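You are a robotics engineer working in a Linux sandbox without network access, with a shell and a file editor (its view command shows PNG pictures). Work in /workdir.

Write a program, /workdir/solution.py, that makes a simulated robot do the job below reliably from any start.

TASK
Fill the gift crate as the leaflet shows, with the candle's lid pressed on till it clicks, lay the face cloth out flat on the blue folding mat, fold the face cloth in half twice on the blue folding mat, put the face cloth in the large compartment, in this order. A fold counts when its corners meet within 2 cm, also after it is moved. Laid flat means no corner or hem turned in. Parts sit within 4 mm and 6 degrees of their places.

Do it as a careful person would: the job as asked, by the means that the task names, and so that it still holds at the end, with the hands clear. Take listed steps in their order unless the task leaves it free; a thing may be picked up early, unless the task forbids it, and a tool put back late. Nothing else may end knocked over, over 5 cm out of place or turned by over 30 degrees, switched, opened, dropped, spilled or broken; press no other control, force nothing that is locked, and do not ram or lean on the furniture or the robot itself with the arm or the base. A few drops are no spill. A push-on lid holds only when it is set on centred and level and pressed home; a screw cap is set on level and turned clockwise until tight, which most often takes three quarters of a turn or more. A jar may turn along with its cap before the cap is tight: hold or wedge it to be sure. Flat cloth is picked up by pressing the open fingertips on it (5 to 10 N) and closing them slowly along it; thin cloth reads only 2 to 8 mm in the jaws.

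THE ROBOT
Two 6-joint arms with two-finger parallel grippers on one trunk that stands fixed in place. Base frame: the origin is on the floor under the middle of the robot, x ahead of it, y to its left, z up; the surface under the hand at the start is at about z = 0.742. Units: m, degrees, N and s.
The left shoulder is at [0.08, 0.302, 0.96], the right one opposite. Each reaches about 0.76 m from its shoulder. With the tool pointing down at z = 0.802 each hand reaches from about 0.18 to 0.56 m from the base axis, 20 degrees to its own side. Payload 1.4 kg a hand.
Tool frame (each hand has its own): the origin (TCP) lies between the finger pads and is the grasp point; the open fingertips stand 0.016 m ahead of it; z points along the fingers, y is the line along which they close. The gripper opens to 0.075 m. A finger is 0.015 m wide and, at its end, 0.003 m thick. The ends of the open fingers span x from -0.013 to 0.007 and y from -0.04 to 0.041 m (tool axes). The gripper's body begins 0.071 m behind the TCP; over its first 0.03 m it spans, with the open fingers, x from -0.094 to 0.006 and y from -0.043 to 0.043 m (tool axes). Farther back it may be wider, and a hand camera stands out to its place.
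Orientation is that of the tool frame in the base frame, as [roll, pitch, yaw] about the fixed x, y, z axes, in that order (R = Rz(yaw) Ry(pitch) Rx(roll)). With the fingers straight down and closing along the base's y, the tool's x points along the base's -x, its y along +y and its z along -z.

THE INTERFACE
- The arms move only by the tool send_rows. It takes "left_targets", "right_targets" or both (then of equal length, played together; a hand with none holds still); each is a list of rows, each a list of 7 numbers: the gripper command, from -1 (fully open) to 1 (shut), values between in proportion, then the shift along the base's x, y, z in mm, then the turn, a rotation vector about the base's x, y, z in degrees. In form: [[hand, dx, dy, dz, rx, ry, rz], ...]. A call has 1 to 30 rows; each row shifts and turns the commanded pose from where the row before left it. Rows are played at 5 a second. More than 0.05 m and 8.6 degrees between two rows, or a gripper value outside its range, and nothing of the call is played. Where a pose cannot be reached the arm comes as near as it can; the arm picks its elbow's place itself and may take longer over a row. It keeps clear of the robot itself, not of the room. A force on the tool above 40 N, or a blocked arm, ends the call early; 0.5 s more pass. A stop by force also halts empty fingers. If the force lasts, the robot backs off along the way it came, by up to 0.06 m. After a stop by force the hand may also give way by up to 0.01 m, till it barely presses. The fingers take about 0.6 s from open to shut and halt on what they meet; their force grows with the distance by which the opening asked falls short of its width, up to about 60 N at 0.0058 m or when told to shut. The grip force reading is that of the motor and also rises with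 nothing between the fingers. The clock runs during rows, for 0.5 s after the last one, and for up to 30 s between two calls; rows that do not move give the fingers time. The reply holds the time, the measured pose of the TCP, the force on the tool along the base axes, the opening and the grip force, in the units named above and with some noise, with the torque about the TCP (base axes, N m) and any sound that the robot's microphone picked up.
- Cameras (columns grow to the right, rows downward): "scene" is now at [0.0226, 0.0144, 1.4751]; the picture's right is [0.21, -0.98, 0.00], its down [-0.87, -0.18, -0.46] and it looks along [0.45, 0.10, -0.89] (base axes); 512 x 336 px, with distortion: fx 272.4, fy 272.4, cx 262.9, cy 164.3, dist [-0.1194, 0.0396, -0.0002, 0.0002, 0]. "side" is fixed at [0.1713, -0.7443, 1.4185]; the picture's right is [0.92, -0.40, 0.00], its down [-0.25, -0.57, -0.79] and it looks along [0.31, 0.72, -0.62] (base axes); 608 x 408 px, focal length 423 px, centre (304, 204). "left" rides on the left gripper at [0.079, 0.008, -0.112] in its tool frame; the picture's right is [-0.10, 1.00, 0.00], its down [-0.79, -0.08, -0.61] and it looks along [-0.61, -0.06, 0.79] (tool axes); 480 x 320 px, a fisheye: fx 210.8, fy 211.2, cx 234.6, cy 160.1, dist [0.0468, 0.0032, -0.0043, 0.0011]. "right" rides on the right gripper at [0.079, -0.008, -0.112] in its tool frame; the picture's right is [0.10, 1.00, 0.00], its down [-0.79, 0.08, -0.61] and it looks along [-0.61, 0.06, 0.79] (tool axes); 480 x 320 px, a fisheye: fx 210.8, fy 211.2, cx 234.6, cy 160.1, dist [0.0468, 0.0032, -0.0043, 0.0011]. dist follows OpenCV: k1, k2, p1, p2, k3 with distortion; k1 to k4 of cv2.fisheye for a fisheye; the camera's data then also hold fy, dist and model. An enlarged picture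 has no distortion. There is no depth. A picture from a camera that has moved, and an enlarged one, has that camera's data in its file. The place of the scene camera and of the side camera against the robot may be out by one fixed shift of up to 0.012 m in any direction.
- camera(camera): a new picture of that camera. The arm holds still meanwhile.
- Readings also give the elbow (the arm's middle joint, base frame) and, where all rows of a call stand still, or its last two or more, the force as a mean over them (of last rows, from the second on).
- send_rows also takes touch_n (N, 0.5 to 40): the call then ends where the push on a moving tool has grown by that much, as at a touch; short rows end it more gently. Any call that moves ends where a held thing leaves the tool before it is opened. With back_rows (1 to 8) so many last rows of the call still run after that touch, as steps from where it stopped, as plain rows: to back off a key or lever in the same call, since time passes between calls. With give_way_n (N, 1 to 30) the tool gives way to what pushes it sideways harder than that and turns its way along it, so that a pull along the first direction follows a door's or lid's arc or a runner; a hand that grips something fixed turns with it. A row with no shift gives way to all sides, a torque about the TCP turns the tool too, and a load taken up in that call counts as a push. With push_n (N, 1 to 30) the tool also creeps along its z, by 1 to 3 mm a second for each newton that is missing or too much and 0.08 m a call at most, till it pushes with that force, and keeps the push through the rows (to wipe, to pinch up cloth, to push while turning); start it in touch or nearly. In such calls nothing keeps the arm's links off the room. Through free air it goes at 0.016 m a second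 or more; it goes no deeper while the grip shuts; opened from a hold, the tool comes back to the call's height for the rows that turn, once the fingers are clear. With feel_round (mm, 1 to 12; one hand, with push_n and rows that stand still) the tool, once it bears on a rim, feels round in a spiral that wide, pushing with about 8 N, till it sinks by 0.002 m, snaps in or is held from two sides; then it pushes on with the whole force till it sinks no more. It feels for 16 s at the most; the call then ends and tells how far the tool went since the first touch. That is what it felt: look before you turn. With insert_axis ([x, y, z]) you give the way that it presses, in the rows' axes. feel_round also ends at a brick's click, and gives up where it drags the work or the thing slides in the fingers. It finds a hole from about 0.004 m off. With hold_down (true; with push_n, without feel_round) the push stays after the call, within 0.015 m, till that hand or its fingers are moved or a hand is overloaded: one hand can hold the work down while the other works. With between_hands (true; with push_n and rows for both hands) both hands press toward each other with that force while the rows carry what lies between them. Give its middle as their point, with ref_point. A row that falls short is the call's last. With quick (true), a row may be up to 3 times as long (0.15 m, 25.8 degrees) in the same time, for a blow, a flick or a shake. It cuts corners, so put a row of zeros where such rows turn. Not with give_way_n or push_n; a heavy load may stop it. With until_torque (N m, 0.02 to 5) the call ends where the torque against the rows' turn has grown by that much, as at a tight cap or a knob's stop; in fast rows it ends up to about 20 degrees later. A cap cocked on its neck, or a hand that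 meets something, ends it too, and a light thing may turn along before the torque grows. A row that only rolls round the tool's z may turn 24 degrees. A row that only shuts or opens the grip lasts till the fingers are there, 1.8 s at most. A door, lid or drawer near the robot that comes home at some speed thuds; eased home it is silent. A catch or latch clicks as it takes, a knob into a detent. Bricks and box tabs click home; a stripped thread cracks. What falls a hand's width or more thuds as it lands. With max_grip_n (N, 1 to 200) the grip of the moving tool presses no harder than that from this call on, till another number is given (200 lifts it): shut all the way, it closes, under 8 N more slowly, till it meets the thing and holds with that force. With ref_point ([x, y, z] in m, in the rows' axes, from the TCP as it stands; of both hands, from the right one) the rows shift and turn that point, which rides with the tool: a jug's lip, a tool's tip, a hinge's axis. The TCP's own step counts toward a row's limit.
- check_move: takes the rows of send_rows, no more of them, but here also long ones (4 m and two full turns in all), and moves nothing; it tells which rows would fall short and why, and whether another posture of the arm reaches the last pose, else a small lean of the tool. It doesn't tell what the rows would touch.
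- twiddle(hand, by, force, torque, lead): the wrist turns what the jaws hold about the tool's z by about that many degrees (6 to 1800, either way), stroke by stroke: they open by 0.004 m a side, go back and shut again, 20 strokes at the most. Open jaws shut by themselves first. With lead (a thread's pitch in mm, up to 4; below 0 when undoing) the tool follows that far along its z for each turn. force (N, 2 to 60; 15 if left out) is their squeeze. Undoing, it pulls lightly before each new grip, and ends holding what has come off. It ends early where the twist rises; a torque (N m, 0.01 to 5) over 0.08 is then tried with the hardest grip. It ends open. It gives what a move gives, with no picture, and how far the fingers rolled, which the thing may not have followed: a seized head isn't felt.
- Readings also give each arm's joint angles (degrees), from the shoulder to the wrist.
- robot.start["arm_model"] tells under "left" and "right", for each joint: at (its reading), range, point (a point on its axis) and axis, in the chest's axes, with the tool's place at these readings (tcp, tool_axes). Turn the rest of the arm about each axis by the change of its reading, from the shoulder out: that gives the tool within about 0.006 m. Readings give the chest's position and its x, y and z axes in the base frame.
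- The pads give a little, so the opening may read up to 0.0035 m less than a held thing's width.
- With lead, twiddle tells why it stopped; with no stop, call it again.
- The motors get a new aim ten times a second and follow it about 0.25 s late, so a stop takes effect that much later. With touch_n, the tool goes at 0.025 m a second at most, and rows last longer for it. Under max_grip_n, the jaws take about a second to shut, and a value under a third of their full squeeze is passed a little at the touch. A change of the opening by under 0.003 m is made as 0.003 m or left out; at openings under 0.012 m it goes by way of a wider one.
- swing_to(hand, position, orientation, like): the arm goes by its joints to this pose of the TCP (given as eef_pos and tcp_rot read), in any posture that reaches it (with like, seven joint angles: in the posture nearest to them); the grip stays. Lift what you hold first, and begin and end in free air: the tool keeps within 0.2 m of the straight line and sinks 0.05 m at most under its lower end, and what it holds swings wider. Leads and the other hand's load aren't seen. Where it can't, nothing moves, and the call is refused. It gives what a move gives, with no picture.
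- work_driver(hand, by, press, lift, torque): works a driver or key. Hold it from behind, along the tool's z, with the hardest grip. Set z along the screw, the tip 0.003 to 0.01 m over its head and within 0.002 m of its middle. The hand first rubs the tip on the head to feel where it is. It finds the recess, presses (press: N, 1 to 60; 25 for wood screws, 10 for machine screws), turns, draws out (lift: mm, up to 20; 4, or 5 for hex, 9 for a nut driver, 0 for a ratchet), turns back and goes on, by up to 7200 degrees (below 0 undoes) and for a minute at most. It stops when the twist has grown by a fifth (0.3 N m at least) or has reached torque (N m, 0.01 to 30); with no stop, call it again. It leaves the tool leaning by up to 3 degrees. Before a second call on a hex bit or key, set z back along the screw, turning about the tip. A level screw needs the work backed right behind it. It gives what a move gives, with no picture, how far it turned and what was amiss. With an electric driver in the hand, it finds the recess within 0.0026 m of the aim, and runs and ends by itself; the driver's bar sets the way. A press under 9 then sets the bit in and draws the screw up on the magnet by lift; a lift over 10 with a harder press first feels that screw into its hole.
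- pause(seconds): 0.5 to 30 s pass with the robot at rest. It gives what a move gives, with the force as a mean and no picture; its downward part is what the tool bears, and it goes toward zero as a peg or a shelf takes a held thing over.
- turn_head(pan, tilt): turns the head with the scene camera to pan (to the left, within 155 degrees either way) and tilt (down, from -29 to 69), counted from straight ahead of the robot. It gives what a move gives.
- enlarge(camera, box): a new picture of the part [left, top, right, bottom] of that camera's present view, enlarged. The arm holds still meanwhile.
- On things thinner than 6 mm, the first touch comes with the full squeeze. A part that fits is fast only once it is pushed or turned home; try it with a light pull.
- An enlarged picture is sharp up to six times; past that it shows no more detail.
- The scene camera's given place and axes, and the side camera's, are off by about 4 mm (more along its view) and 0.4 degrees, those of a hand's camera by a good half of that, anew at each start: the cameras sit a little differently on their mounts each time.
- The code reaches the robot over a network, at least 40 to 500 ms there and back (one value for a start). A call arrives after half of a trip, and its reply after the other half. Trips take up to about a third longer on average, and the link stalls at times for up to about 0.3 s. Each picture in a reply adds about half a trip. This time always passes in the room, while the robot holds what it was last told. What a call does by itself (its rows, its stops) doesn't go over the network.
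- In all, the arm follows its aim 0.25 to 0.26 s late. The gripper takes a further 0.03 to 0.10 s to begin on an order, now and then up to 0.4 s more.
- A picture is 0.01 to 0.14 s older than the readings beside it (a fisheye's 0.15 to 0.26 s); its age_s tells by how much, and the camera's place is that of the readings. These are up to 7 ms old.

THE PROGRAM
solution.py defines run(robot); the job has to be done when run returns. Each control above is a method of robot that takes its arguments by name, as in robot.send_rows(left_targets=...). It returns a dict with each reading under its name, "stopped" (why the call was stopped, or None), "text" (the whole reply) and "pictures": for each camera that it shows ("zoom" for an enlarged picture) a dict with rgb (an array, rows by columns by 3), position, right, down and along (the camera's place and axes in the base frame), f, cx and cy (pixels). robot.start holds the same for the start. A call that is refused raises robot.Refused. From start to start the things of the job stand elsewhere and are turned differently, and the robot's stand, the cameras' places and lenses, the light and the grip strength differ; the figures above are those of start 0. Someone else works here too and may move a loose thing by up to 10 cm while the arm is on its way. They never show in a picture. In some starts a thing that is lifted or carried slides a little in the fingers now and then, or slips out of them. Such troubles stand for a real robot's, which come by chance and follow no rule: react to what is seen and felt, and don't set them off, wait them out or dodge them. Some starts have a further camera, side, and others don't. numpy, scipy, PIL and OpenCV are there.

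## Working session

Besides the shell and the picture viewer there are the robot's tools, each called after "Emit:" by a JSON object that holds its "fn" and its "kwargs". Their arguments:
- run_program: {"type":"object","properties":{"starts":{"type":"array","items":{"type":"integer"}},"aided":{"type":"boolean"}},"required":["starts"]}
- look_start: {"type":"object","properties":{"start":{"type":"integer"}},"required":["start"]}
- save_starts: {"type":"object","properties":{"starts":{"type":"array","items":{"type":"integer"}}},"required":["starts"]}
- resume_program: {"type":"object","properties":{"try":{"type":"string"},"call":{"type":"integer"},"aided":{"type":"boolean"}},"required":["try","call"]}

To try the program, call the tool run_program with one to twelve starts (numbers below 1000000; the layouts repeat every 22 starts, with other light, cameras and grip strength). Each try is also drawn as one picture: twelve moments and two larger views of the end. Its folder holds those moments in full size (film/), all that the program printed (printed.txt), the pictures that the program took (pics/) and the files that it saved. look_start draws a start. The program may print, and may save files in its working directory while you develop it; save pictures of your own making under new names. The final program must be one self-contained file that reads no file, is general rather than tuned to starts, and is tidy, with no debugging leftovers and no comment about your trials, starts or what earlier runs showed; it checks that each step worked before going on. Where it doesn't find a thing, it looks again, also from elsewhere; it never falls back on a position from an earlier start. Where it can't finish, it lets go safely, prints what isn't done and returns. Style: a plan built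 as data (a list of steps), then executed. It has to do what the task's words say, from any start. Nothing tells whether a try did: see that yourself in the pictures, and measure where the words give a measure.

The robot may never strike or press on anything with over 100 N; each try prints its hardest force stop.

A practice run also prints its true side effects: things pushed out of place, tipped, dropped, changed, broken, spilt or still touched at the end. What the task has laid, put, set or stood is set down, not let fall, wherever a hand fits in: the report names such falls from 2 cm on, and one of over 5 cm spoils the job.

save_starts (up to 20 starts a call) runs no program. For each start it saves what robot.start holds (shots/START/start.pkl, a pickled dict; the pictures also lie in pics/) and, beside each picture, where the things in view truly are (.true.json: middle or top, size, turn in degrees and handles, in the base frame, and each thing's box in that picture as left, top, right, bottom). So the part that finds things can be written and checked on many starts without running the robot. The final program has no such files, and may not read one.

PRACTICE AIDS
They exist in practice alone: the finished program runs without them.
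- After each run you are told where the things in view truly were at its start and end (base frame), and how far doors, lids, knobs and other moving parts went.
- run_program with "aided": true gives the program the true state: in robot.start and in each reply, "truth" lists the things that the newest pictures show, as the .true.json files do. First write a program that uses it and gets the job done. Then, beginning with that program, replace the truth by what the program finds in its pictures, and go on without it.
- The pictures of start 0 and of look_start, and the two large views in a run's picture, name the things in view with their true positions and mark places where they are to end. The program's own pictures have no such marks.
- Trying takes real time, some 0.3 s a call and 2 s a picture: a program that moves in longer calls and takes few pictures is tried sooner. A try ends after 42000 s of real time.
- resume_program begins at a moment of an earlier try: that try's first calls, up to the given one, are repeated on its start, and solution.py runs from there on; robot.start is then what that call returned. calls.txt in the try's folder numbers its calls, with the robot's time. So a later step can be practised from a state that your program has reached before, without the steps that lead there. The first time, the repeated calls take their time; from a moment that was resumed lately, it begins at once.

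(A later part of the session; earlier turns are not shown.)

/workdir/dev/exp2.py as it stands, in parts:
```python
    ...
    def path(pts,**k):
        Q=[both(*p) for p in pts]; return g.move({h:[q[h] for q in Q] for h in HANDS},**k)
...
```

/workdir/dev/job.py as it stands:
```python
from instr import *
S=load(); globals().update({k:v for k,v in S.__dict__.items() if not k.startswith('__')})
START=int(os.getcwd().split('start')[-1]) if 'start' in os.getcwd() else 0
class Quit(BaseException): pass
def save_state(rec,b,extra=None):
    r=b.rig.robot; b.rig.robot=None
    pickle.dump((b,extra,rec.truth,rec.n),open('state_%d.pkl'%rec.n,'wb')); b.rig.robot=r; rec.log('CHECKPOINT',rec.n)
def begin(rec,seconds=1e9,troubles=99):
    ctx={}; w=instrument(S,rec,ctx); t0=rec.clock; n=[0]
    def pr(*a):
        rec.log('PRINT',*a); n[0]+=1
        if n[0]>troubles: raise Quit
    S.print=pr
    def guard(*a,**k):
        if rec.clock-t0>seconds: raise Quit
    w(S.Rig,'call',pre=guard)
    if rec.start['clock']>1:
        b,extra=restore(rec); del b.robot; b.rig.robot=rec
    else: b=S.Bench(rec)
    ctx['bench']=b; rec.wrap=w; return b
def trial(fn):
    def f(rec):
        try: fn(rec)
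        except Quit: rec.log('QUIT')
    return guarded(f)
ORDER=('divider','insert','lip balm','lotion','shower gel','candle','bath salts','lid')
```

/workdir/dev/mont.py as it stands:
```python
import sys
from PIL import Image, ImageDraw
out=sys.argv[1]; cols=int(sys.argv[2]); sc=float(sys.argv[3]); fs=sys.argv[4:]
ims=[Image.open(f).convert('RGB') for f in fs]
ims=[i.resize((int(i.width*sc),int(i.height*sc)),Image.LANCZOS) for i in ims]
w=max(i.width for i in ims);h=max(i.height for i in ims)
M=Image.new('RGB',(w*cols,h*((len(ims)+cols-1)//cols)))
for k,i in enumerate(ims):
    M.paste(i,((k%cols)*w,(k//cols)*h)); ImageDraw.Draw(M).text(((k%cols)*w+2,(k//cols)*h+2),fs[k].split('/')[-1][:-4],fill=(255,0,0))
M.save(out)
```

```bash
cd /workdir; cat src/d_rig.py
```

```text
# ---------------------------------------------------------------- the robot

FULL_OPENING = 0.075

# how far friction keeps each motor behind its command, and how far the play in its gears keeps the link behind that
FRICTION_LAG = np.radians([0.07, 0.3, 0.22, 0.62, 0.45, 0.55])
GEAR_PLAY = np.radians([0.14, 0.11, 0.06, 0.05, 0.10, 0.09])


def read_pose(reply, hand):
    roll, pitch, yaw = reply[hand + "_tcp_rot"]
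    return Pose(reply[hand + "_eef_pos"], about(UP, yaw) @ about(EY, pitch) @ about(EX, roll))


class Arm:
    """One arm: its readings, its standing command, its load, and the map from readings to true poses.

    The map has zero errors of the joints, sag of the pitch joints under the hand's weight,
    a shift of the arm's base, and the seat of the hand camera.
    """

    PRIOR = np.r_[np.radians([0.7, 0.7, 0.7, 4, 1.5, 4]), 0.01, 0.01, 0.04,
                  [0.015] * 3, [0.004] * 3, np.radians([0.3] * 3)]
    USUAL = np.r_[np.zeros(8), 0.055, np.zeros(9)]

    def __init__(self, hand, start):
        self.hand = hand
        self.chain = Chain(start["arm_model"][hand], np.array(start["chest position"]))
        self.update(start)
        self.sense = np.zeros(6, int)
        self.friction = FRICTION_LAG.copy()
        self.restart(self.reading, adrift=False)
        self.width = FULL_OPENING
        self.load = self.held = None
        self.lens = View(start["pictures"][hand])
        self.nominal_mount = self.reading.inv() @ self.lens.reported
        self.errors = self.USUAL.copy()
        self.sightings = []

    def update(self, reply):
        self.reading = read_pose(reply, self.hand)
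        self.opening = reply[self.hand + "_opening"]
        self.force = np.array(reply.get(self.hand + "_mean force", reply[self.hand + "_wrist_force"]))

    def restart(self, command, adrift):
        """Takes the robot's standing command to be this pose; adrift, that is only roughly so."""
        self.command, self.adrift = command, adrift
        self.wanted = self.chain.inverse(command)[0] - self.sense * GEAR_PLAY

    def _bend(self, q, errors):
        pose, points, axes = self.chain.frames(q)
        levers = np.cross(axes[1:4], pose((-0.04, 0, -0.13)) - points[1:4]) @ -UP
        return errors[:6] + np.r_[0, errors[6:9] * (levers - (0.35, 0.25, 0.07)), 0, 0]

    def _true(self, q, errors):
        return self.chain.forward(q + self._bend(q, errors)).shifted(errors[9:12])

    def pose_at(self, q):
        """The true pose of the tool at these joint angles."""
        return self._true(q, self.errors)

    def joints_for(self, pose):
        """Joint angles that bring the tool truly to the pose, or near it, and the margin left in degrees."""
        q, margin = self.chain.inverse(pose.shifted(-self.errors[9:12]), self.errors[:6])
        return self.chain.clip(q + self.errors[:6] - self._bend(q, self.errors)), margin

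    def margin(self, poses):
        return self.chain.inverse(poses.shifted(-self.errors[9:12]), self.errors[:6])[1]

    def swing(self, a, b):
        """The most that a joint turns between two true poses, in degrees."""
        return np.degrees(np.abs(self.joints_for(a)[0] - self.joints_for(b)[0]).max())

    @property
    def joints(self):
        return self.chain.inverse(self.reading)[0] - self.sense * GEAR_PLAY

    @property
    def lag(self):
        return self.chain.inverse(self.command)[0] - self.chain.inverse(self.reading)[0]

    @property
    def pose(self):
        return self.pose_at(self.joints)

    @property
    def aim(self):
        return self.pose_at(self.wanted)

    @property
    def camera(self):
        return self.pose @ self.nominal_mount.nudged(self.errors[12:])

    def learn(self, camera):
        """Refits the map with the camera's true pose at the present readings."""
        self.sightings.append((self.joints, camera))
        noise = np.repeat([0.0004, np.radians(0.09)], 3)

        def misfit(errors):
            back = self.nominal_mount.nudged(errors[12:]).inv()
            return np.concatenate([self._true(q, errors).twist_to(seen @ back) / noise for q, seen in self.sightings])

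        self.errors = solve(misfit, self.PRIOR, self.errors, spread=6.0, rounds=3, usual=self.USUAL)

    def commands_for(self, poses):
        """Commands that take the tool through the true poses: each joint's leads it by its friction and play."""
        commands, reached = [], self.joints
        for pose in poses:
            self.wanted = self.joints_for(pose)[0]
            step = self.wanted - reached
            moving = (step * self.sense > 0) | (np.abs(step) > 0.2 * (FRICTION_LAG + GEAR_PLAY))
            self.sense = np.where(moving, np.sign(step), self.sense).astype(int)
            reached = np.where(moving, self.wanted, reached)
            commands.append(self.chain.forward(self.chain.clip(self.wanted + self.sense * (self.friction + GEAR_PLAY))))
        return commands


class Rig:
    """Moves the arms to true poses and takes pictures with known camera poses."""

    def __init__(self, robot):
        self.robot = robot
        self.arms = {hand: Arm(hand, robot.start) for hand in HANDS}
        self.head = View(robot.start["pictures"]["scene"])
        self.head_seat = Pose()
        self.reply = robot.start
        self.snapped = False
        self.gains = dict.fromkeys(("scene",) + HANDS, 1.0)

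    def call(self, control, **arguments):
        try:
            reply = getattr(self.robot, control)(**arguments)
        except self.robot.Refused as refusal:
            raise Failed(f"the robot refused {control}: {refusal}") from None
        if "left_eef_pos" in reply:
            self.reply = reply
            self.snapped |= "snap" in reply["text"] or "click" in reply["text"]
            for arm in self.arms.values():
                arm.update(reply)
        return reply

    def turn_head(self, pan, tilt):
        self.call("turn_head", pan=float(pan), tilt=float(tilt))
        self.head = self.look("scene")
        return self.head

    def balance(self, camera, view, table_points):
        gains = view.white_balance(table_points)
        view.tint(gains)
        self.gains[camera] = self.gains[camera] * gains

    def place_camera(self, camera, view):
        view.pose = view.reported @ self.head_seat if camera == "scene" else self.arms[camera].camera
        return view

    def look(self, camera, at=None, margin=0.0):
        """A picture of the camera's whole view, or an enlarged one of the points `at` with a margin."""
        arm = self.arms.get(camera)
        if at is None:
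            picture = self.call("camera", camera=camera)["pictures"][camera]
        else:
            lens, at = self.place_camera(camera, arm.lens if arm else self.head), np.atleast_2d(at)
            pixels, pad = lens.project(at), (margin * lens.focal[0] / norm(at - lens.pose.p))[:, None]
            low = np.clip((pixels - pad).min(0), 0, lens.size - 30)
            high = np.clip((pixels + pad).max(0), low + 30, lens.size)
            picture = self.call("enlarge", camera=camera, box=[int(x) for x in (*low, *high)])["pictures"]["zoom"]
        view = View(picture, self.gains[camera])
        if arm:
            arm.reading = view.reported @ arm.nominal_mount.inv()
        return self.place_camera(camera, view)

    def play(self, commands, rest=0, widths=None, **options):
        """Sends each hand through a list of motor poses, its jaws going evenly to `widths`, then rests some rows.

        Returns why it stopped early, if it did.
        """
        rows = {}
        for hand, poses in commands.items():
            arm = self.arms[hand]
            ramp = np.linspace(arm.width, (widths or {}).get(hand, arm.width), len(poses) + 1)[1:]
            arm.width = (widths or {}).get(hand, arm.width)
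            grips = np.clip(1 - 2 * np.r_[ramp, [arm.width] * rest] / FULL_OPENING, -1, 1)
            steps = [np.r_[(b.p - a.p) * 1000, np.degrees(rotvec(b.R @ a.R.T))]
                     for a, b in zip([arm.command] + poses, poses)] + [np.zeros(6)] * rest
            rows[hand + "_targets"] = np.c_[grips, steps]
        pieces = 1 + np.max([(norm(r[:, 1:4]) / 49, norm(r[:, 4:]) / 8.5) for r in rows.values()], (0, 1)).astype(int)
        rows = {key: np.repeat(np.c_[r[:, 0], r[:, 1:] / pieces[:, None]], pieces, 0).tolist() for key, r in rows.items()}
        for first in range(0, pieces.sum(), 30):
            reply = self.call("send_rows", **{key: r[first:first + 30] for key, r in rows.items()}, **options)
            stopped = reply["stopped"] or ("out of reach" if "out of reach" in reply["text"] else None)
            if stopped or "push_n" in options:
                for hand in commands:
                    self.arms[hand].restart(self.arms[hand].reading, adrift=True)
                return stopped
        for hand, poses in commands.items():
            if poses:
                self.arms[hand].command = poses[-1]
        return None

    def move(self, paths, speed=0.23, ease=0, rows=1, **options):
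        """Moves the hands together through their lists of true poses; returns why it stopped early, if it did.

        The end is drawn out over `ease` more rows, since joints that stop at speed swing past their aim and stick.
        """
        paths = {hand: [self.arms[hand].aim] + (path if isinstance(path, list) else [path])
                 for hand, path in paths.items()}
        poses = {hand: path[:1] for hand, path in paths.items()}
        for leg in range(1, max(len(path) for path in paths.values())):
            ends = {hand: (path[min(leg - 1, len(path) - 1)], path[min(leg, len(path) - 1)])
                    for hand, path in paths.items()}
            count = int(np.ceil(max(max(norm(b.p - a.p) / (0.2 * speed), a.angle_to(b) / min(8, 50 * speed),
                                        self.arms[hand].swing(a, b) / (80 * speed), rows) for hand, (a, b) in ends.items())))
            for hand, (a, b) in ends.items():
                poses[hand] += [a.toward(b, i / count) for i in range(1, count + 1)]
        for way in poses.values() if ease else ():
            end = way[-1]
            for i in range(max(1, len(way) - 3), len(way)):
                way[i] = way[i - 1].toward(way[i], 0.7)
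            way += [end.toward(way[-1], (i / ease) ** 2.5) for i in reversed(range(ease))]
        return self.play({hand: self.arms[hand].commands_for(way[1:]) for hand, way in poses.items()}, **options)

    def come_to_rest(self, arm):
        """In free air, waits for the joints to catch up. Where they stop tells of their friction and of the command's drift."""
        if (np.abs(arm.lag) > FRICTION_LAG + 0.025).any():
            self.call("pause", seconds=0.7)
        surplus = np.clip(arm.lag - arm.sense * arm.friction, -0.02, 0.02)
        arm.friction += 0.12 * arm.sense * np.clip(surplus, -0.003, 0.003)
        q = arm.chain.inverse(arm.command)[0]
        arm.command = arm.chain.forward(q - 0.3 * surplus) @ arm.chain.forward(q).inv() @ arm.command

    def guide(self, arm, path, speed=0.1, **options):
        """Moves one hand, which must not be stopped on its way."""
        stopped = self.move({arm.hand: path}, speed, **options)
        if stopped:
            raise Failed(f"the {arm.hand} hand was stopped: {stopped}")

    def take_bearings(self, arm):
        """In free air, fixes a standing command that a stop or a push has left unknown."""
        if arm.adrift:
            hand, before = arm.hand, self.reply
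            self.call("swing_to", hand=hand, position=before[hand + "_eef_pos"], orientation=before[hand + "_tcp_rot"],
                      like=before[hand + "_joint angles"])
            arm.restart(read_pose(before, hand), adrift=False)

    def grip(self, widths, rows=1, **options):
        return self.play({hand: [] for hand in widths}, rows, widths, **options)
```

```bash
cd /workdir/dev; python - <<'E'
import glob,cv2,numpy as np,re,os
seen={}
for d in sorted(glob.glob('../shots/*'))+sorted(glob.glob('../runs/*_start*')):
    s=int(re.findall(r'(\d+)$',d)[0])
    if s in seen or not os.path.exists(d+'/pics/000_left.png'): continue
    seen[s]=d
print(len(seen))
rows=[]
for s,d in sorted(seen.items()):
    for c in('scene','left','right'):
        im=cv2.imread(f'{d}/pics/000_{c}.png')
        sat=(im.max(2)>=250).mean(); sat3=(im.min(2)>=245).mean()
        rows.append((sat,sat3,np.percentile(im.max(2),70),s,c))
rows.sort(reverse=True)
for r in rows[:14]: print('%.2f %.2f %.0f %d %s'%r)
rows.sort(key=lambda r:r[2])
print()
for r in rows[:8]: print('%.2f %.2f %.0f %d %s'%r)
print(np.percentile([r[2] for r in rows],[1,10,50,90,99]))
E
```

```text
103
0.71 0.63 255 225 left
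0.17 0.00 212 14 right
0.17 0.04 215 188 left
0.15 0.10 224 3 scene
0.12 0.05 214 4 scene
0.07 0.04 212 19 scene
0.05 0.05 193 28 scene
0.05 0.03 185 142 scene
0.05 0.01 177 9 right
0.05 0.03 202 13 scene
0.05 0.02 208 238 scene
0.04 0.04 185 41 scene
0.04 0.04 191 183 scene
0.04 0.02 221 243 scene

0.00 0.00 75 211 left
0.00 0.00 122 177 scene
0.00 0.00 128 79 left
0.00 0.00 136 184 right
0.00 0.00 137 27 left
0.00 0.00 138 48 right
0.00 0.00 141 4 right
0.00 0.00 142 126 right
[136.08 150.8  168.   192.2  214.92]
```

```bash
cd /workdir/dev; ls ../runs/020_start211/pics | grep left | grep png | tr '\n' ' '; python mont.py ../view/a.png 3 1 ../runs/021_start225/pics/{006,013,024}_left.png ../runs/020_start211/pics/{000,006,013}_left.png ../runs/021_start225/pics/{000_left,006_right,000_scene}.png
```

```text
000_left.png 006_left.png 010_left.png 014_left.png 017_left.png 021_left.png 033_left.png 058_left.png 075_left.png 094_left.png 123_left.png Traceback (most recent call last):
  File "/workdir/dev/mont.py", line 4, in <module>
    ims=[Image.open(f).convert('RGB') for f in fs]
         ~~~~~~~~~~^^^
    fp = builtins.open(filename, "rb")
FileNotFoundError: [Errno 2] No such file or directory: '../runs/020_start211/pics/013_left.png'
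```

View /workdir/view/a.png

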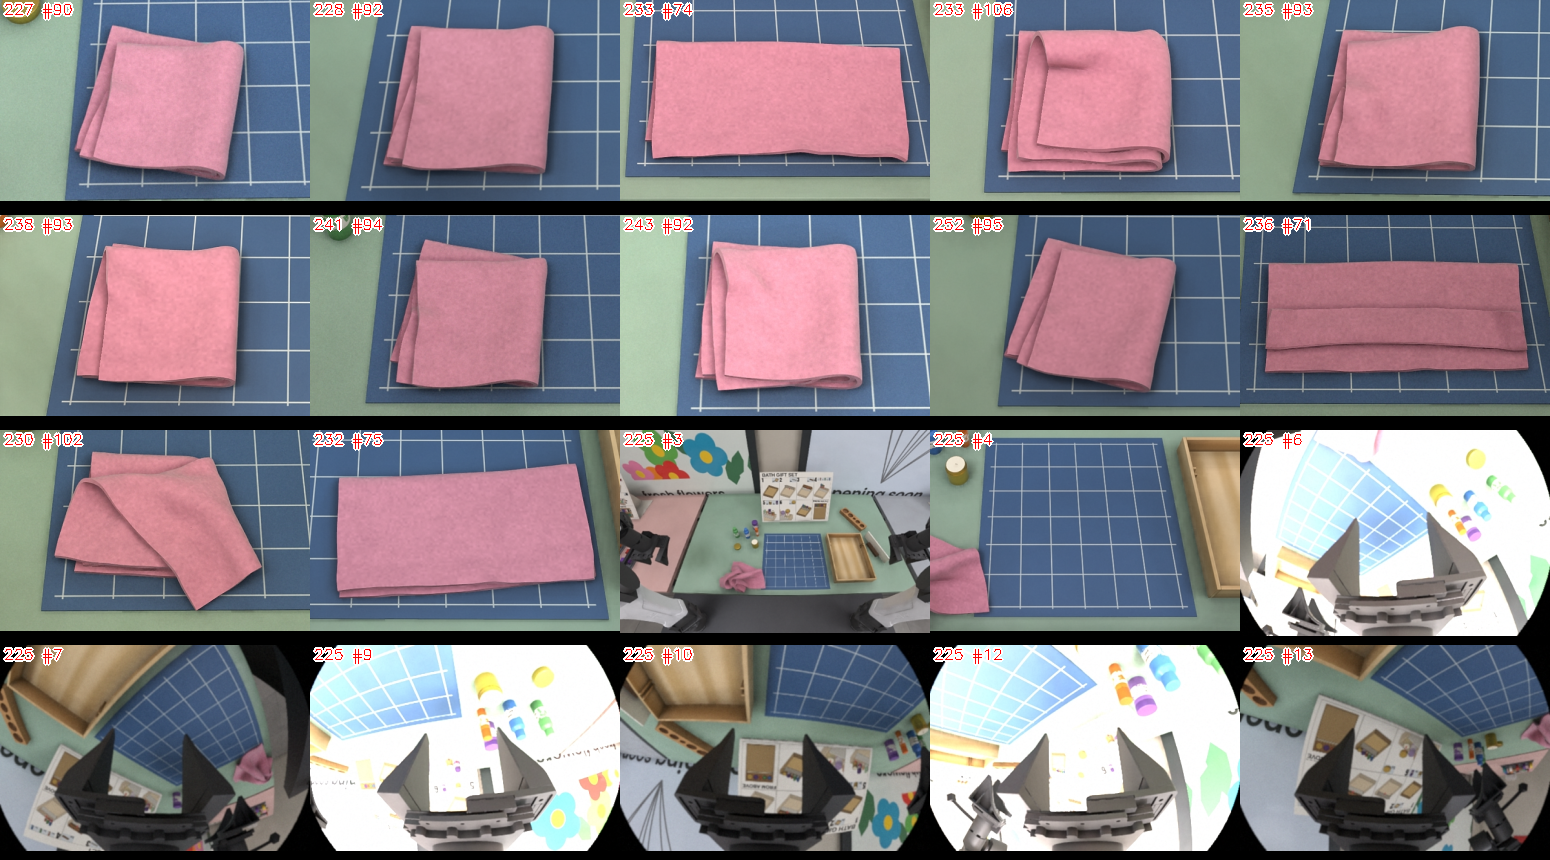

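```bash
cd /workdir/dev; python cv.py 021 FO1; python cv.py 021 FO2; python cw.py 021 FO1 FO2 ST; cat clothlog.py; cat land.py | head -40
```

```text
227 l o 2.5/2.3 bite 4,16     held 1,2,13       -6,-2,10     lined -24,0,-37    z 14 end-tip -15,17   base-tip -14,20   base 9,-6     0,0      0,1      res -1,-3,6      47/-6/40 -29/30/10
227 r o 2.3/2.1 bite 7,-16    held 3,0,9        -5,2,5       lined -21,-3,-37   z 16 end-tip -23,-13  base-tip -19,-16  base 12,-3    0,0      -1,0     res -4,3,8       -56/-6/25 32/30/2
228 l o 2.7/2.6 bite 3,7      held 3,0,10       -2,-2,6      lined -28,6,-36    z 15 end-tip -13,4    base-tip -14,11   base 7,3      0,0      -5,0     res 1,-7,6       51/-10/25 -36/23/2
228 r o 2.4/2.4 bite 1,-13    held 1,-2,1       1,-1,0       lined -28,2,-36    z 17 end-tip -9,-11   base-tip -13,-11  base 6,0      -1,0     0,0      res 4,0,9        -55/-10/17 33/23/10
230 l o 2.8/2.8 bite 4,13     held -1,4,6       -2,0,7       lined -32,-2,-37   z 18 end-tip -12,10   base-tip -15,15   base 3,-6     -1,0     -1,0     res 3,-5,6       51/-8/40 -27/30/10
230 r o 2.4/1.8 bite 3,-13    held 1,-3,7       -3,-1,4      lined -27,-4,-37   z 14 end-tip -12,-13  base-tip -15,-16  base 9,-5     0,0      -1,-2    res 3,3,5        -55/-8/25 32/30/2
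232 l o 3.1/3.1 bite 1,17     held -5,6,16      -5,2,14      lined -26,-1,-37   z 14 end-tip -16,15   base-tip -20,13   base 7,-4     0,0      -1,-2    res 4,2,8        49/-6/32 -32/23/17
232 r o 2.3/2.3 bite 10,-15   held 2,2,6        -3,4,4       lined -19,-6,-35   z 16 end-tip -22,-14  base-tip -16,-19  base 11,-1    -1,0     4,-2     res -6,5,10      -33/-6/17 38/16/2
233 l o 2.0/2.0 bite -8,14    held -4,5,9       -4,0,10      lined -29,0,-34    z 18 end-tip -31,12   base-tip -11,21   base 7,-2     0,0      0,0      res -20,-9,0     66/-10/47 -42/29/2
233 r o 2.0/2.0 bite -6,-7    held 4,1,3        0,3,1        lined -29,-3,-35   z 13 end-tip -29,-13  base-tip -14,-12  base 6,-1     0,0      -2,2     res -15,-1,8     -86/-10/47 42/29/-12
235 l o 1.6/1.6 bite 4,6      held 1,0,10       -5,-3,8      lined -29,1,-34    z 20 end-tip -24,11   base-tip -21,12   base 4,-4     -3,0     -6,-2    res -3,-1,6      49/-8/32 -29/23/10
235 r o 2.7/2.4 bite 4,-13    held 3,-2,6       -3,0,3       lined -27,-2,-36   z 17 end-tip -12,-9   base-tip -12,-16  base 8,-5     0,0      3,-2     res 0,7,7        -57/-8/17 31/23/17
236 l o 3.4/2.8 bite 2,18     held 1,2,10       -6,-3,7      lined -28,1,-35    z 17 end-tip 37,10    base-tip -19,16   base 6,-6     -2,0     -1,0     res 56,-6,33     52/-6/40 -36/30/10
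236 r o 2.8/2.8 bite 9,-14    held 6,3,8        -6,8,4       lined -23,-3,-37   z 15 end-tip 28,-11   base-tip -21,-18  base 9,-3     0,0      -1,1     res 49,7,34      -54/-6/25 24/23/2
238 l o 1.9/1.9 bite 1,8      held 1,2,4        -1,-1,2      lined -30,1,-36    z 17 end-tip -11,5    base-tip -9,12    base 3,-3     0,0      2,-1     res -2,-7,8      49/-10/25 -29/16/2
238 r o 1.5/1.1 bite -2,-10   held -6,-6,4      1,-7,4       lined -30,0,-36    z 17 end-tip -14,-16  base-tip -14,-13  base 5,-2     0,0      0,0      res 0,-3,9       -57/-10/17 31/23/17
241 l o 1.8/1.4 bite 3,14     held 1,6,11       -4,-2,7      lined -20,1,-35    z 17 end-tip -16,6    base-tip -17,16   base 13,-2    -1,0     0,0      res 1,-10,6      24/-8/47 -21/29/10
241 r o 2.2/1.8 bite 0,-12    held -3,-5,8      -3,-2,7      lined -19,-1,-35   z 17 end-tip -25,-13  base-tip -19,-15  base 11,1     0,0      0,0      res -6,2,5       -54/-8/25 34/23/2
243 l o 1.9/1.9 bite -3,12    held -1,2,8       -5,-1,7      lined -31,4,-36    z 18 end-tip -12,4    base-tip -11,12   base 7,-1     -1,0     0,0      res -1,-8,6      50/-10/40 -38/29/10
243 r o 1.6/1.3 bite -1,-6    held 1,1,-1       1,1,-2       lined -27,1,-36    z 17 end-tip -24,-7   base-tip -17,-12  base 7,0      0,0      -2,1     res -7,5,8       -56/-10/25 22/23/2
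252 l o 2.5/2.3 bite 3,19     held -4,5,9       -3,1,9       lined -25,3,-35    z 17 end-tip -18,15   base-tip -18,17   base 9,-3     0,0      -4,-1    res 0,-2,6       50/-6/40 -29/30/10
252 r o 2.3/2.3 bite 1,-20    held -4,-5,7      0,-4,8       lined -23,0,-36    z 14 end-tip -15,-15  base-tip -16,-19  base 10,-1    0,0      4,-2     res 1,4,6        -56/-6/25 31/30/2
227 90  l o 4.8/2.9 pinch moves -4,-8    12,-4    held -18,4,19     -26,14,14    z 52 end-tip -18,61   -35,41   -29,54   -103/-17/40 -97/44/17
228 92  l o 6.5/5.3 pinch moves -3,-7    11,0     held -22,0,12     -19,13,14    z 54 end-tip -27,54   -36,32   -26,48   -101/-14/25 -95/44/17
230 102 l o 3.5/3.2 pinch moves 0,-6     4,-6     held -104,-75,-51 -49,23,34    z 54 end-tip -64,56   -105,-66 -52,75   -102/-15/47 -96/44/25
233 106 r o 5.4/4.8 pinch moves -3,-6    11,10    held -10,-4,7     -28,-2,13    z 47 end-tip -18,64   -20,32   -33,48   -98/-15/17 -73/38/40
235 93  l o 4.1/3.8 pinch moves -3,-2    14,3     held -21,3,8      -27,10,10    z 55 end-tip -26,52   -30,34   -27,50   -90/-14/17 -94/44/10
236 91  r o 3.8/3.6 pinch moves -1,-4    18,0     held -81,-158,-49 11,1,6       z 52 end-tip -53,56   -90,-94  21,58    -102/-17/24 -79/23/32
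238 93  l o 4.8/4.4 pinch moves 0,-8     9,-8     held -59,-1,17    -52,6,24     z 54 end-tip -64,52   -73,32   -66,53   -102/-14/25 -98/29/17
241 94  l o 3.6/3.2 pinch moves -1,-5    10,-4    held -21,4,17     -29,11,23    z 53 end-tip -21,62   -51,37   -45,54   -102/-17/47 -96/29/25
243 92  r o 3.6/3.5 pinch moves 1,-2     10,-3    held -65,10,-12   -75,21,-16   z 53 end-tip -62,58   -67,32   -77,37   -103/-17/24 -78/38/40
252 95  l o 4.6/4.6 pinch moves -4,-7    11,0     held -19,2,15     -18,9,17     z 53 end-tip -13,73   -32,47   -25,58   -101/-14/40 -96/29/25
227 #56 pin A9,-6   |car D 32,-21,58   C 34,21,54    t63|sh[8,-5]|sh[10,-2]|rel D -1,-3,6     C -4,3,8      t15|loo D -1,-3,6     C -4,3,8      t15
228 #58 pin A7,3    |car D 35,-19,54   C 42,8,49     t57|sh[4,1]|sh[3,1]|rel D 1,-7,6      C 4,0,9       t15|loo D 1,-7,6      C 4,0,9       t15
230 #57 pin A3,-6   |car D 44,-13,59   C 38,17,51    t62|sh[0,-7]|sh[6,-3]|rel D 3,-5,6      C 3,3,5       t15|loo D 3,-5,6      C 3,3,5       t15
232 #59 pin A7,-4   |car D 40,-12,62   C 36,27,51    t65|sh[4,-4]|sh[8,-2]|rel D 4,2,8       C -6,5,10     t14|loo D 4,2,8       C -6,5,10     t14
233 #58 pin A7,-2   |car D 36,-21,59   C 41,20,45    t68|sh[5,0]|sh[3,-4]|rel D -20,-9,0    C -15,-1,8    t17|loo D -20,-9,0    C -15,-1,8    t17
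235 #60 pin A4,-4   |car D 39,-18,59   C 39,16,52    t64|sh[0,-4]|sh[5,-2]|rel D -3,-1,6     C 0,7,7       t15|loo D -3,-1,6     C 0,7,7       t15
236 #55 pin A6,-6   |car D 40,-20,56   C 37,30,52    t66|sh[2,-4]|sh[8,-1]|rel D 56,-6,33    C 49,7,34     t38|loo D 56,-6,33    C 49,7,34     t38
238 #58 pin A3,-3   |car D 40,-15,52   C 45,6,53     t61|sh[2,-3]|sh[3,-1]|rel D -2,-7,8     C 0,-3,9      t13|loo D -2,-7,8     C 0,-3,9      t13
241 #57 pin A13,-2  |car D 33,-19,56   C 35,14,55    t59|sh[11,-3]|sh[10,0]|rel D 1,-10,6     C -6,2,5      t13|loo D 1,-10,6     C -6,2,5      t13
243 #55 pin A7,-1   |car D 37,-17,58   C 43,13,47    t61|sh[4,0]|sh[4,0]|rel D -1,-8,6     C -7,5,8      t16|loo D -1,-8,6     C -7,5,8      t16
252 #59 pin A9,-3   |car D 36,-20,58   C 43,13,54    t61|sh[6,-2]|sh[8,0]|rel D 0,-2,6      C 1,4,6       t14|loo D 0,-2,6      C 1,4,6       t14
227 #78 pin A-4,-8  |car D -2,-3   C -3,-39,63   B 5,-49,68    t71|sh[-3,-2]|rel D -2,-3   C -11,-7,13   B -17,-20,21  t35|loo D -2,-3   C -11,-7,13   B -17,-20,21  t35
228 #80 pin A-3,-7  |car D 0,-9    C 10,-38,65   B 7,-51,63    t68|sh[-4,-7]|rel D -1,-8   C 1,-6,13     B -9,-22,22   t31|loo D -1,-8   C 1,-6,13     B -9,-22,22   t31
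230 loo D 4,-5    C 5,-276,6    B 0,-276,0    t15|#90 pin A1,-15  |car D 5,-9    C 18,-27,85   B -37,-125,0  t88|sh[0,-5]|rel D 4,-9    C 12,19,11    B -41,-122,0  t43|loo D 4,-9    C 12,19,11    B -41,-122,0  t43
233 loo D -20,-10 C -16,-278,7  B -2,-278,0   t17|#93 pin A-5,-7  |car D -20,-11 C -7,-53,57   B 11,-55,51   t69|sh[-9,0]|rel D -20,-7  C -15,-16,17  B -2,-32,18   t53|loo D -20,-7  C -15,-16,17  B -2,-32,18   t53
235 #81 pin A-3,-2  |car D -1,-3   C 2,-38,62    B 8,-45,60    t65|sh[-2,-6]|rel D -2,-2   C -1,-2,19    B -4,-18,23   t37|loo D -2,-2   C -1,-2,19    B -4,-18,23   t37
236 #78 pin A-1,-4  |car D 51,-4   C 71,-44,55   B -21,-203,0  t63|sh[18,9]|rel D 57,4    C 74,2,13     B -37,-150,0  t39|loo D 57,4    C 74,2,13     B -37,-150,0  t39
238 #81 pin A0,-8   |car D 0,-10   C 12,-45,75   B 5,-52,68    t78|sh[-3,-9]|rel D 0,-10   C -2,1,9      B -9,-20,16   t38|loo D 0,-10   C -2,1,9      B -9,-20,16   t38
241 #81 pin A-1,-5  |car D 0,-9    C -4,-42,73   B 4,-49,67    t76|sh[-1,-3]|rel D -1,-8   C -24,-8,5    B -30,-25,15  t33|loo D -1,-8   C -24,-8,5    B -30,-25,15  t33
243 #79 pin A1,-2   |car D -1,-8   C -10,-29,34  B 0,-40,38    t70|sh[-1,5]|rel D 0,-6    C -15,-21,9   B -5,-26,18   t38|loo D 0,-6    C -15,-21,9   B -5,-26,18   t38
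252 #82 pin A-4,-7  |car D 0,-4    C 0,-56,67    B -1,-63,65   t70|sh[-1,1]|rel D -1,-4   C -12,-15,12  B -19,-26,19  t34|loo D -1,-4   C -12,-15,12  B -19,-26,19  t34
228 #99 pin A-2,-6  |car D 5,4     C 7,-8,14     B 2,-23,22    t37|rel D 5,4     C 6,-6,14     B 1,-21,22    t36|loo D 5,4     C 6,-6,14     B 1,-21,22    t36
233 #111 pin A-1,-11 |car D -16,-2  C -9,-16,15   B 2,-37,18    t55|rel D -15,-2  C -9,-17,15   B 1,-37,18    t46|loo D -15,-2  C -9,-17,15   B 1,-37,18    t46
235 #101 pin A-1,-2  |car D 5,5     C 3,-5,16     B 0,-19,23    t37|rel D 5,4     C 2,-5,17     B 0,-19,23    t36|loo D 5,4     C 2,-5,17     B 0,-19,23    t36
238 #99 pin A0,-9   |car D 3,0     C 18,11,10    B 3,-7,16     t49|rel D 2,0     C 18,11,9     B 2,-9,16     t40|loo D 2,0     C 18,11,9     B 2,-9,16     t40
241 #100 pin A-1,-7  |car D 4,1     C -17,-10,10  B -22,-25,18  t37|rel D 4,0     C -18,-8,10   B -22,-23,18  t33|loo D 4,0     C -18,-8,10   B -22,-23,18  t33
243 #98 pin A-1,-7  |car D 6,8     C -4,-9,13    B -2,-19,18   t47|rel D 6,7     C -5,-9,13    B -4,-20,18   t37|loo D 6,7     C -5,-9,13    B -4,-20,18   t37
252 #101 pin A-3,-6  |car D 6,3     C -1,-15,14   B -5,-27,20   t44|rel D 6,2     C -2,-15,14   B -5,-28,20   t36|loo D 6,2     C -2,-15,14   B -5,-28,20   t36
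from job import *
def log_cloth(rec,b,peek=True):
    w=rec.wrap; log=rec.log; mm=lambda v:(np.asarray(v)*1000).round().astype(int).tolist(); of=open('outlines.pkl','wb')
    def say(tag):
        t=rec.truth['face cloth']; log(' CLOTH',tag,mm(np.array(t['own_corners'])-rec.truth['blue folding mat']['top']),'top',round(1000*(t['top_z']-.742)),'open',t['lies_open'])
    def looked(o,f,layers=1):
        o=f.outline; say('look'); q=o.quad(); pickle.dump((rec.n,o.points,b.rig.gains['scene'],(b.rig.head_seat.p,b.rig.head_seat.R),(b.mat.p,b.mat.R)),of); of.flush()
        log('  quad',[mm(b.mat.local(q[k].point)[:2]) for k in(('near','left'),('near','right'),('far','right'),('far','left'))],'area %.2f'%o.openness,'corners',[(*mm(b.mat.local(c.point)[:2]),round(float(c.flaw),1)) for c in o.corners if c.flaw<3.5])
    w(S.Folder,'look',post=looked)
    def desc(s):
        def att(T):
            y=T.R[:,1]*np.sign(s.poses[0].R[:,1]@-s.nip.inward); return '%d/%d/%d'%(bearing(y),np.degrees(np.arcsin(y[2])),np.degrees(np.arctan2(-T.R[2,0],-T.R[2,2])))
        return '%s %.1f %s %s > %s %s'%(s.arm.hand[0],s.cost,mm(b.mat.local(s.nip.anchor)[:2]),att(s.poses[0]),mm(b.mat.local(s.poses[-1](TIP))),att(s.poses[-1])) if s.cost<np.inf else s.arm.hand[0]+' NO@%d'%(len(s.poses)-1)
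    w(S.Folder,'perform',pre=lambda f,ss,**k:log('PERFORM',' | '.join(map(desc,ss))))
    w(S.Outline,'shift_in',post=lambda r,*a:log('  shift',None if r is None else mm(r[:2])))
    def hands(tag,pic):
        def f(*a,**k):
            ss=[x for x in a if isinstance(x,(tuple,list))][-1]
            log('  '+tag,' | '.join('%s o %.1f F %s tip %s'%(s.arm.hand[0],s.arm.opening*1000,s.arm.force.round(),mm(b.mat.local(s.arm.pose(TIP)))) for s in ss))
            if pic and peek:
                for s in ss: b.rig.look(s.arm.hand,s.arm.pose(TIP),pic)
                say(tag)
        return f
    w(S.Folder,'pinch',post=hands('pinched',.06)); w(S.Folder,'carry',post=hands('carried',.08))
    w(S.Folder,'line_up',post=hands('lined',0)); w(S.Folder,'let_go',post=hands('released',.1))
    return say
"""land.py: how well shift_in finds the lower layer at the end of a fold's carry"""
from tr import *
import re,ast
def state(d,n):
    fs=sorted((int(f.split('_')[-1][:-4]),f) for f in glob.glob('/workdir/runs/'+d.replace('_','_start')+'/state_*.pkl'))
    return pickle.load(open([f for k,f in fs if k<=n][-1],'rb'))[0]
def view_at(d,n,b):
    c=run_calls(d)[n]; cam=c[1]['camera']; v=View(list(unpack(c[2])['pictures'].values())[0],b.rig.gains[cam]); a=b.arms.get(cam)
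    if a: a.reading=v.reported@a.nominal_mount.inv(); a.sense*=0
    return b.rig.place_camera(cam,v)
def events(d):
    step=''
    for l in open('/workdir/runs/'+d.replace('_','_start')+'/log.txt'):
        m=re.match(r'\[(\d+) \d+s\] +(\w+) ?(.*)',l)
        if not m: continue
        n,tag,rest=m.groups()
        if tag in('SPREAD','FOLD','STOW'): step=tag[:2]+rest
        if tag=='CLOTH': yield int(n),step,rest.split()[0],np.array(ast.literal_eval(re.search(r'\[\[.*\]\]',rest).group()))
def dirs(run): return [run+'_'+d.split('start')[-1] for d in sorted(glob.glob('/workdir/runs/%s_start*'%run))]
if __name__=='__main__':
  for d in dirs(sys.argv[1]):
    out=[]
    for n,step,k,c in events(d):
        if k=='look': n0,c0=n,c
        if k=='carried' and step[:2]=='FO':
            b=state(d,n); f=Folder(b); L=int(step[2]); o=f.outline=Outline(view_at(d,n0,b),MAT_Z+L*.002); q=o.quad()
            for m,nip in([(n-1,corner_nip(q['near','left'],0)),(n,corner_nip(q['near','right'],0))] if L==1 else [(n,f.side_nip('left',.084,.034,2))]):
                j=np.argmin(norm(c0-1000*b.mat.local(nip.edge))); s=o.shift_in(view_at(d,m,b),o.stretch(nip.edge,nip.inward,nip.bite-.008),.024)
                out.append('%s %s'%((c-c0)[j,:2],None if s is None else (s[:2]*1000-(c-c0)[j,:2]).round().astype(int)))
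    print(d,' | '.join(out))
```

```bash
cd /workdir; sed -n '/^class Station/,$p' src/e_plan.py | head -90; grep -n "def attitude" -A8 src/a_geom.py; grep -n "^TIP\|^COMPARTMENT" src/*.py
```

```text
class Station:
    """A point of a stroke with cloth.

    It gives the place of the fingertips (the lower one's height), the bearing from the inner to the outer finger,
    how far the tips lean that way, by how many degrees these two may give, and the width of the jaws.
    """
    point: np.ndarray
    facing: float
    lean: float = 0.0
    give: tuple = (30, 30)
    width: float = 0.004


def plan_stroke(arm, stations, things):
    """The cost and the tool's poses of the way that keeps closest to the stations; the cost is infinite if there is none."""
    def turns(axis, angles):
        return np.array([about(axis, angle) for angle in angles])

    def follow(heading):
        total, poses, before = 0.0, [], None
        for station in stations:
            spans = [np.linspace(-give, give, 7 if give else 1) for give in station.give] + [np.arange(-20, 60, 7.5)]
            axes = (turns(UP, station.facing + spans[0])[:, None, None] @ turns(-EY, station.lean + spans[1])[:, None]
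                    @ np.array([attitude(heading, tilt) for tilt in spans[2]])).reshape(-1, 3, 3)
            choices = np.stack(np.meshgrid(*spans, indexing="ij"), -1).reshape(-1, 3)
            tools = Pose(station.point - axes @ TIP + np.abs(axes[:, 2, 1:2]) * station.width / 2 * UP, axes)
            costs = awkwardness(arm, tools, station.width, things, -0.006) + norm((choices - (0, 0, 20)) / (25, 25, 35)) ** 2
            costs += 0 if before is None else norm((choices - before) / 25) ** 2
            best = costs.argmin()
            total, before = total + costs[best], choices[best]
            poses.append(tools[best])
            if total == np.inf:
                break
        return total / len(stations), poses

    return min(map(follow, (-90, 90)), key=lambda way: way[0])


def plan_way(arm, target, things):
    """Tool poses, a row apart, of the lowest way to the target that keeps the hand and its load clear."""
    def between(a, b, stride):
        q_a, q_b = arm.joints_for(a)[0], arm.joints_for(b)[0]
        middle = arm.pose_at((q_a + q_b) / 2)
        length = max(max(norm(end.p - middle.p), end.angle_to(middle) / 175) for end in (a, b))
        return [arm.pose_at(q) for q in np.linspace(q_a, q_b, int(2 * length / stride + 1.95))]

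    start, width = arm.aim, max(arm.opening, 0.06 * (arm.load is None))
    for lift in np.arange(0, 0.2, 0.015):
        a, b = (end.at_height(max(end.p[2], min(start.p[2], target.p[2]) + lift)) for end in (start, target))
        poses = stack(between(a, b, 0.015))
        gap = np.min(hand_clearance(arm, poses, width, things))
        if arm.load:
            points = poses(arm.held(arm.load.hull))
            gap = min(gap, gaps_to(things, points, 0.004).min(), points[..., 2].min() - MAT_Z)
        if gap > 0.014 and poses.p[:, 2].min() > MAT_Z + 0.025:
            break
    return [pose for ends in ((start, a), (a, b), (b, target)) for pose in between(*ends, 0.04)[1:]]
73:def attitude(heading, tilt=0.0, roll=0.0):
74-    """Tool axes with the fingers down, then tilted toward the heading and rolled about themselves."""
75-    return about(UP, heading) @ about(EY, -tilt) @ np.diag([-1.0, 1.0, -1.0]) @ about(UP, roll)
76-
77-
78-class Pose:
79-    """A rigid placement, or an array of them. pose @ pose chains two, pose(points) places points."""
80-
81-    def __init__(self, p=(0, 0, 0), R=None):
src/c_parts.py:127:COMPARTMENT = np.array([-0.034, 0, 0])
src/e_plan.py:5:TIP = np.array([0.003, 0.0, 0.0145])
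```

```bash
cd /workdir/dev; for s in 241 227 235; do grep -A22 "FOLD 2" ../runs/021_start$s/log.txt | grep -v "spot\|travel\|CHECK\|grip {\|crate" | cut -c1-170 | head -14; done
```

```text
[73 89s] FOLD 2
[73 89s] PERFORM l 0.9 [-107, -125] -102/-17/47 > [-102, 117, 23] -96/29/25
[75 96s]   shift [8, -7]
[80 105s]   pinched l o 3.6 F [ 1. -5.  1.] tip [-97, -142, 14]
[81 105s]  CLOTH pinched [[-132, 132, 3], [-123, -142, 11], [-130, -142, 16], [-131, 122, 9]] top 17 open 0.51
[82 109s]   carried l o 3.2 F [-0. -0.  2.] tip [-103, 87, 53]
[83 109s]  CLOTH carried [[-128, 140, 3], [-124, 91, 70], [-132, 98, 76], [-128, 131, 9]] top 76 open 0.28
[85 110s]   shift [-1, -3]
[86 112s]   lined l o 3.2 F [-1. -0.  1.] tip [-102, 119, 25]
[88 115s]   released l o 46.4 F [-1. -0. -2.] tip [-99, 138, 88]
[89 115s]  CLOTH released [[-124, 149, 3], [-154, 124, 18], [-148, 141, 8], [-125, 141, 8]] top 33 open 0.29
[94 119s]  CLOTH look [[-124, 149, 3], [-154, 124, 18], [-148, 141, 8], [-125, 141, 8]] top 33 open 0.29
[94 119s]   quad [[-147, 140], [-150, 7], [-12, -4], [11, 123]] area 0.27 corners [(12, 122, 0.0), (-147, 140, 0.4), (-150, 7, 0.2), (-12, -4, 0.6)]
[94 119s] STOW
[72 112s] FOLD 2
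[72 112s] PERFORM l 0.7 [-110, -107] -103/-17/40 > [-96, 136, 23] -97/44/17
[74 122s]   shift [0, -4]
[77 139s]   pinched l o 4.8 F [ 0. -2.  3.] tip [-106, -124, 10]
[78 139s]  CLOTH pinched [[-129, 147, 3], [-128, -125, 13], [-133, -123, 20], [-130, 144, 9]] top 20 open 0.51
[79 143s]   carried l o 2.9 F [ 1. -1.  1.] tip [-100, 103, 52]
[80 143s]  CLOTH carried [[-123, 156, 3], [-118, 107, 71], [-126, 117, 66], [-125, 153, 9]] top 71 open 0.27
[82 145s]   shift [-3, -2]
[83 148s]   lined l o 2.9 F [-2. -0.  0.] tip [-97, 137, 25]
[85 152s]   released l o 46.2 F [-0.  1. -2.] tip [-95, 156, 91]
[86 152s]  CLOTH released [[-118, 164, 3], [-135, 144, 24], [-129, 157, 16], [-120, 161, 9]] top 35 open 0.28
[90 155s]  CLOTH look [[-118, 164, 3], [-135, 144, 24], [-129, 157, 16], [-120, 161, 9]] top 35 open 0.28
[90 155s]   quad [[-125, 158], [-149, 26], [-8, 6], [16, 135]] area 0.26 corners [(17, 134, 0.1), (-118, 163, 1.2), (-149, 26, 0.2), (-11, 4, 2.4)]
[90 155s] STOW
[76 95s] FOLD 2
[76 95s] PERFORM l 0.6 [-108, -105] -90/-14/17 > [-115, 126, 23] -94/44/10
[78 101s]   shift [2, -2]
[80 106s]   pinched l o 4.1 F [ 0. -5.  6.] tip [-105, -117, 7]
[81 106s]  CLOTH pinched [[-144, 143, 3], [-123, -128, 4], [-133, -122, 15], [-146, 140, 9]] top 18 open 0.5
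[82 110s]   carried l o 3.8 F [0. 0. 1.] tip [-115, 96, 55]
[83 110s]  CLOTH carried [[-144, 144, 3], [-136, 99, 63], [-142, 106, 65], [-145, 141, 9]] top 65 open 0.28
[85 111s]   shift [-2, -6]
[86 113s]   lined l o 3.5 F [-2. -2.  1.] tip [-114, 126, 26]
[88 116s]   released l o 45.9 F [-0.  0. -1.] tip [-115, 144, 92]
[89 116s]  CLOTH released [[-141, 148, 3], [-145, 130, 26], [-142, 146, 22], [-143, 146, 8]] top 37 open 0.27
[93 119s]  CLOTH look [[-141, 148, 3], [-145, 130, 26], [-142, 146, 22], [-143, 146, 8]] top 37 open 0.27
[93 119s]   quad [[-142, 147], [-144, 7], [-2, 13], [-4, 147]] area 0.26 corners [(-4, 147, 0.0), (-142, 147, 0.4), (-144, 7, 0.0), (-2, 13, 2.0)]
[93 119s] STOW
```

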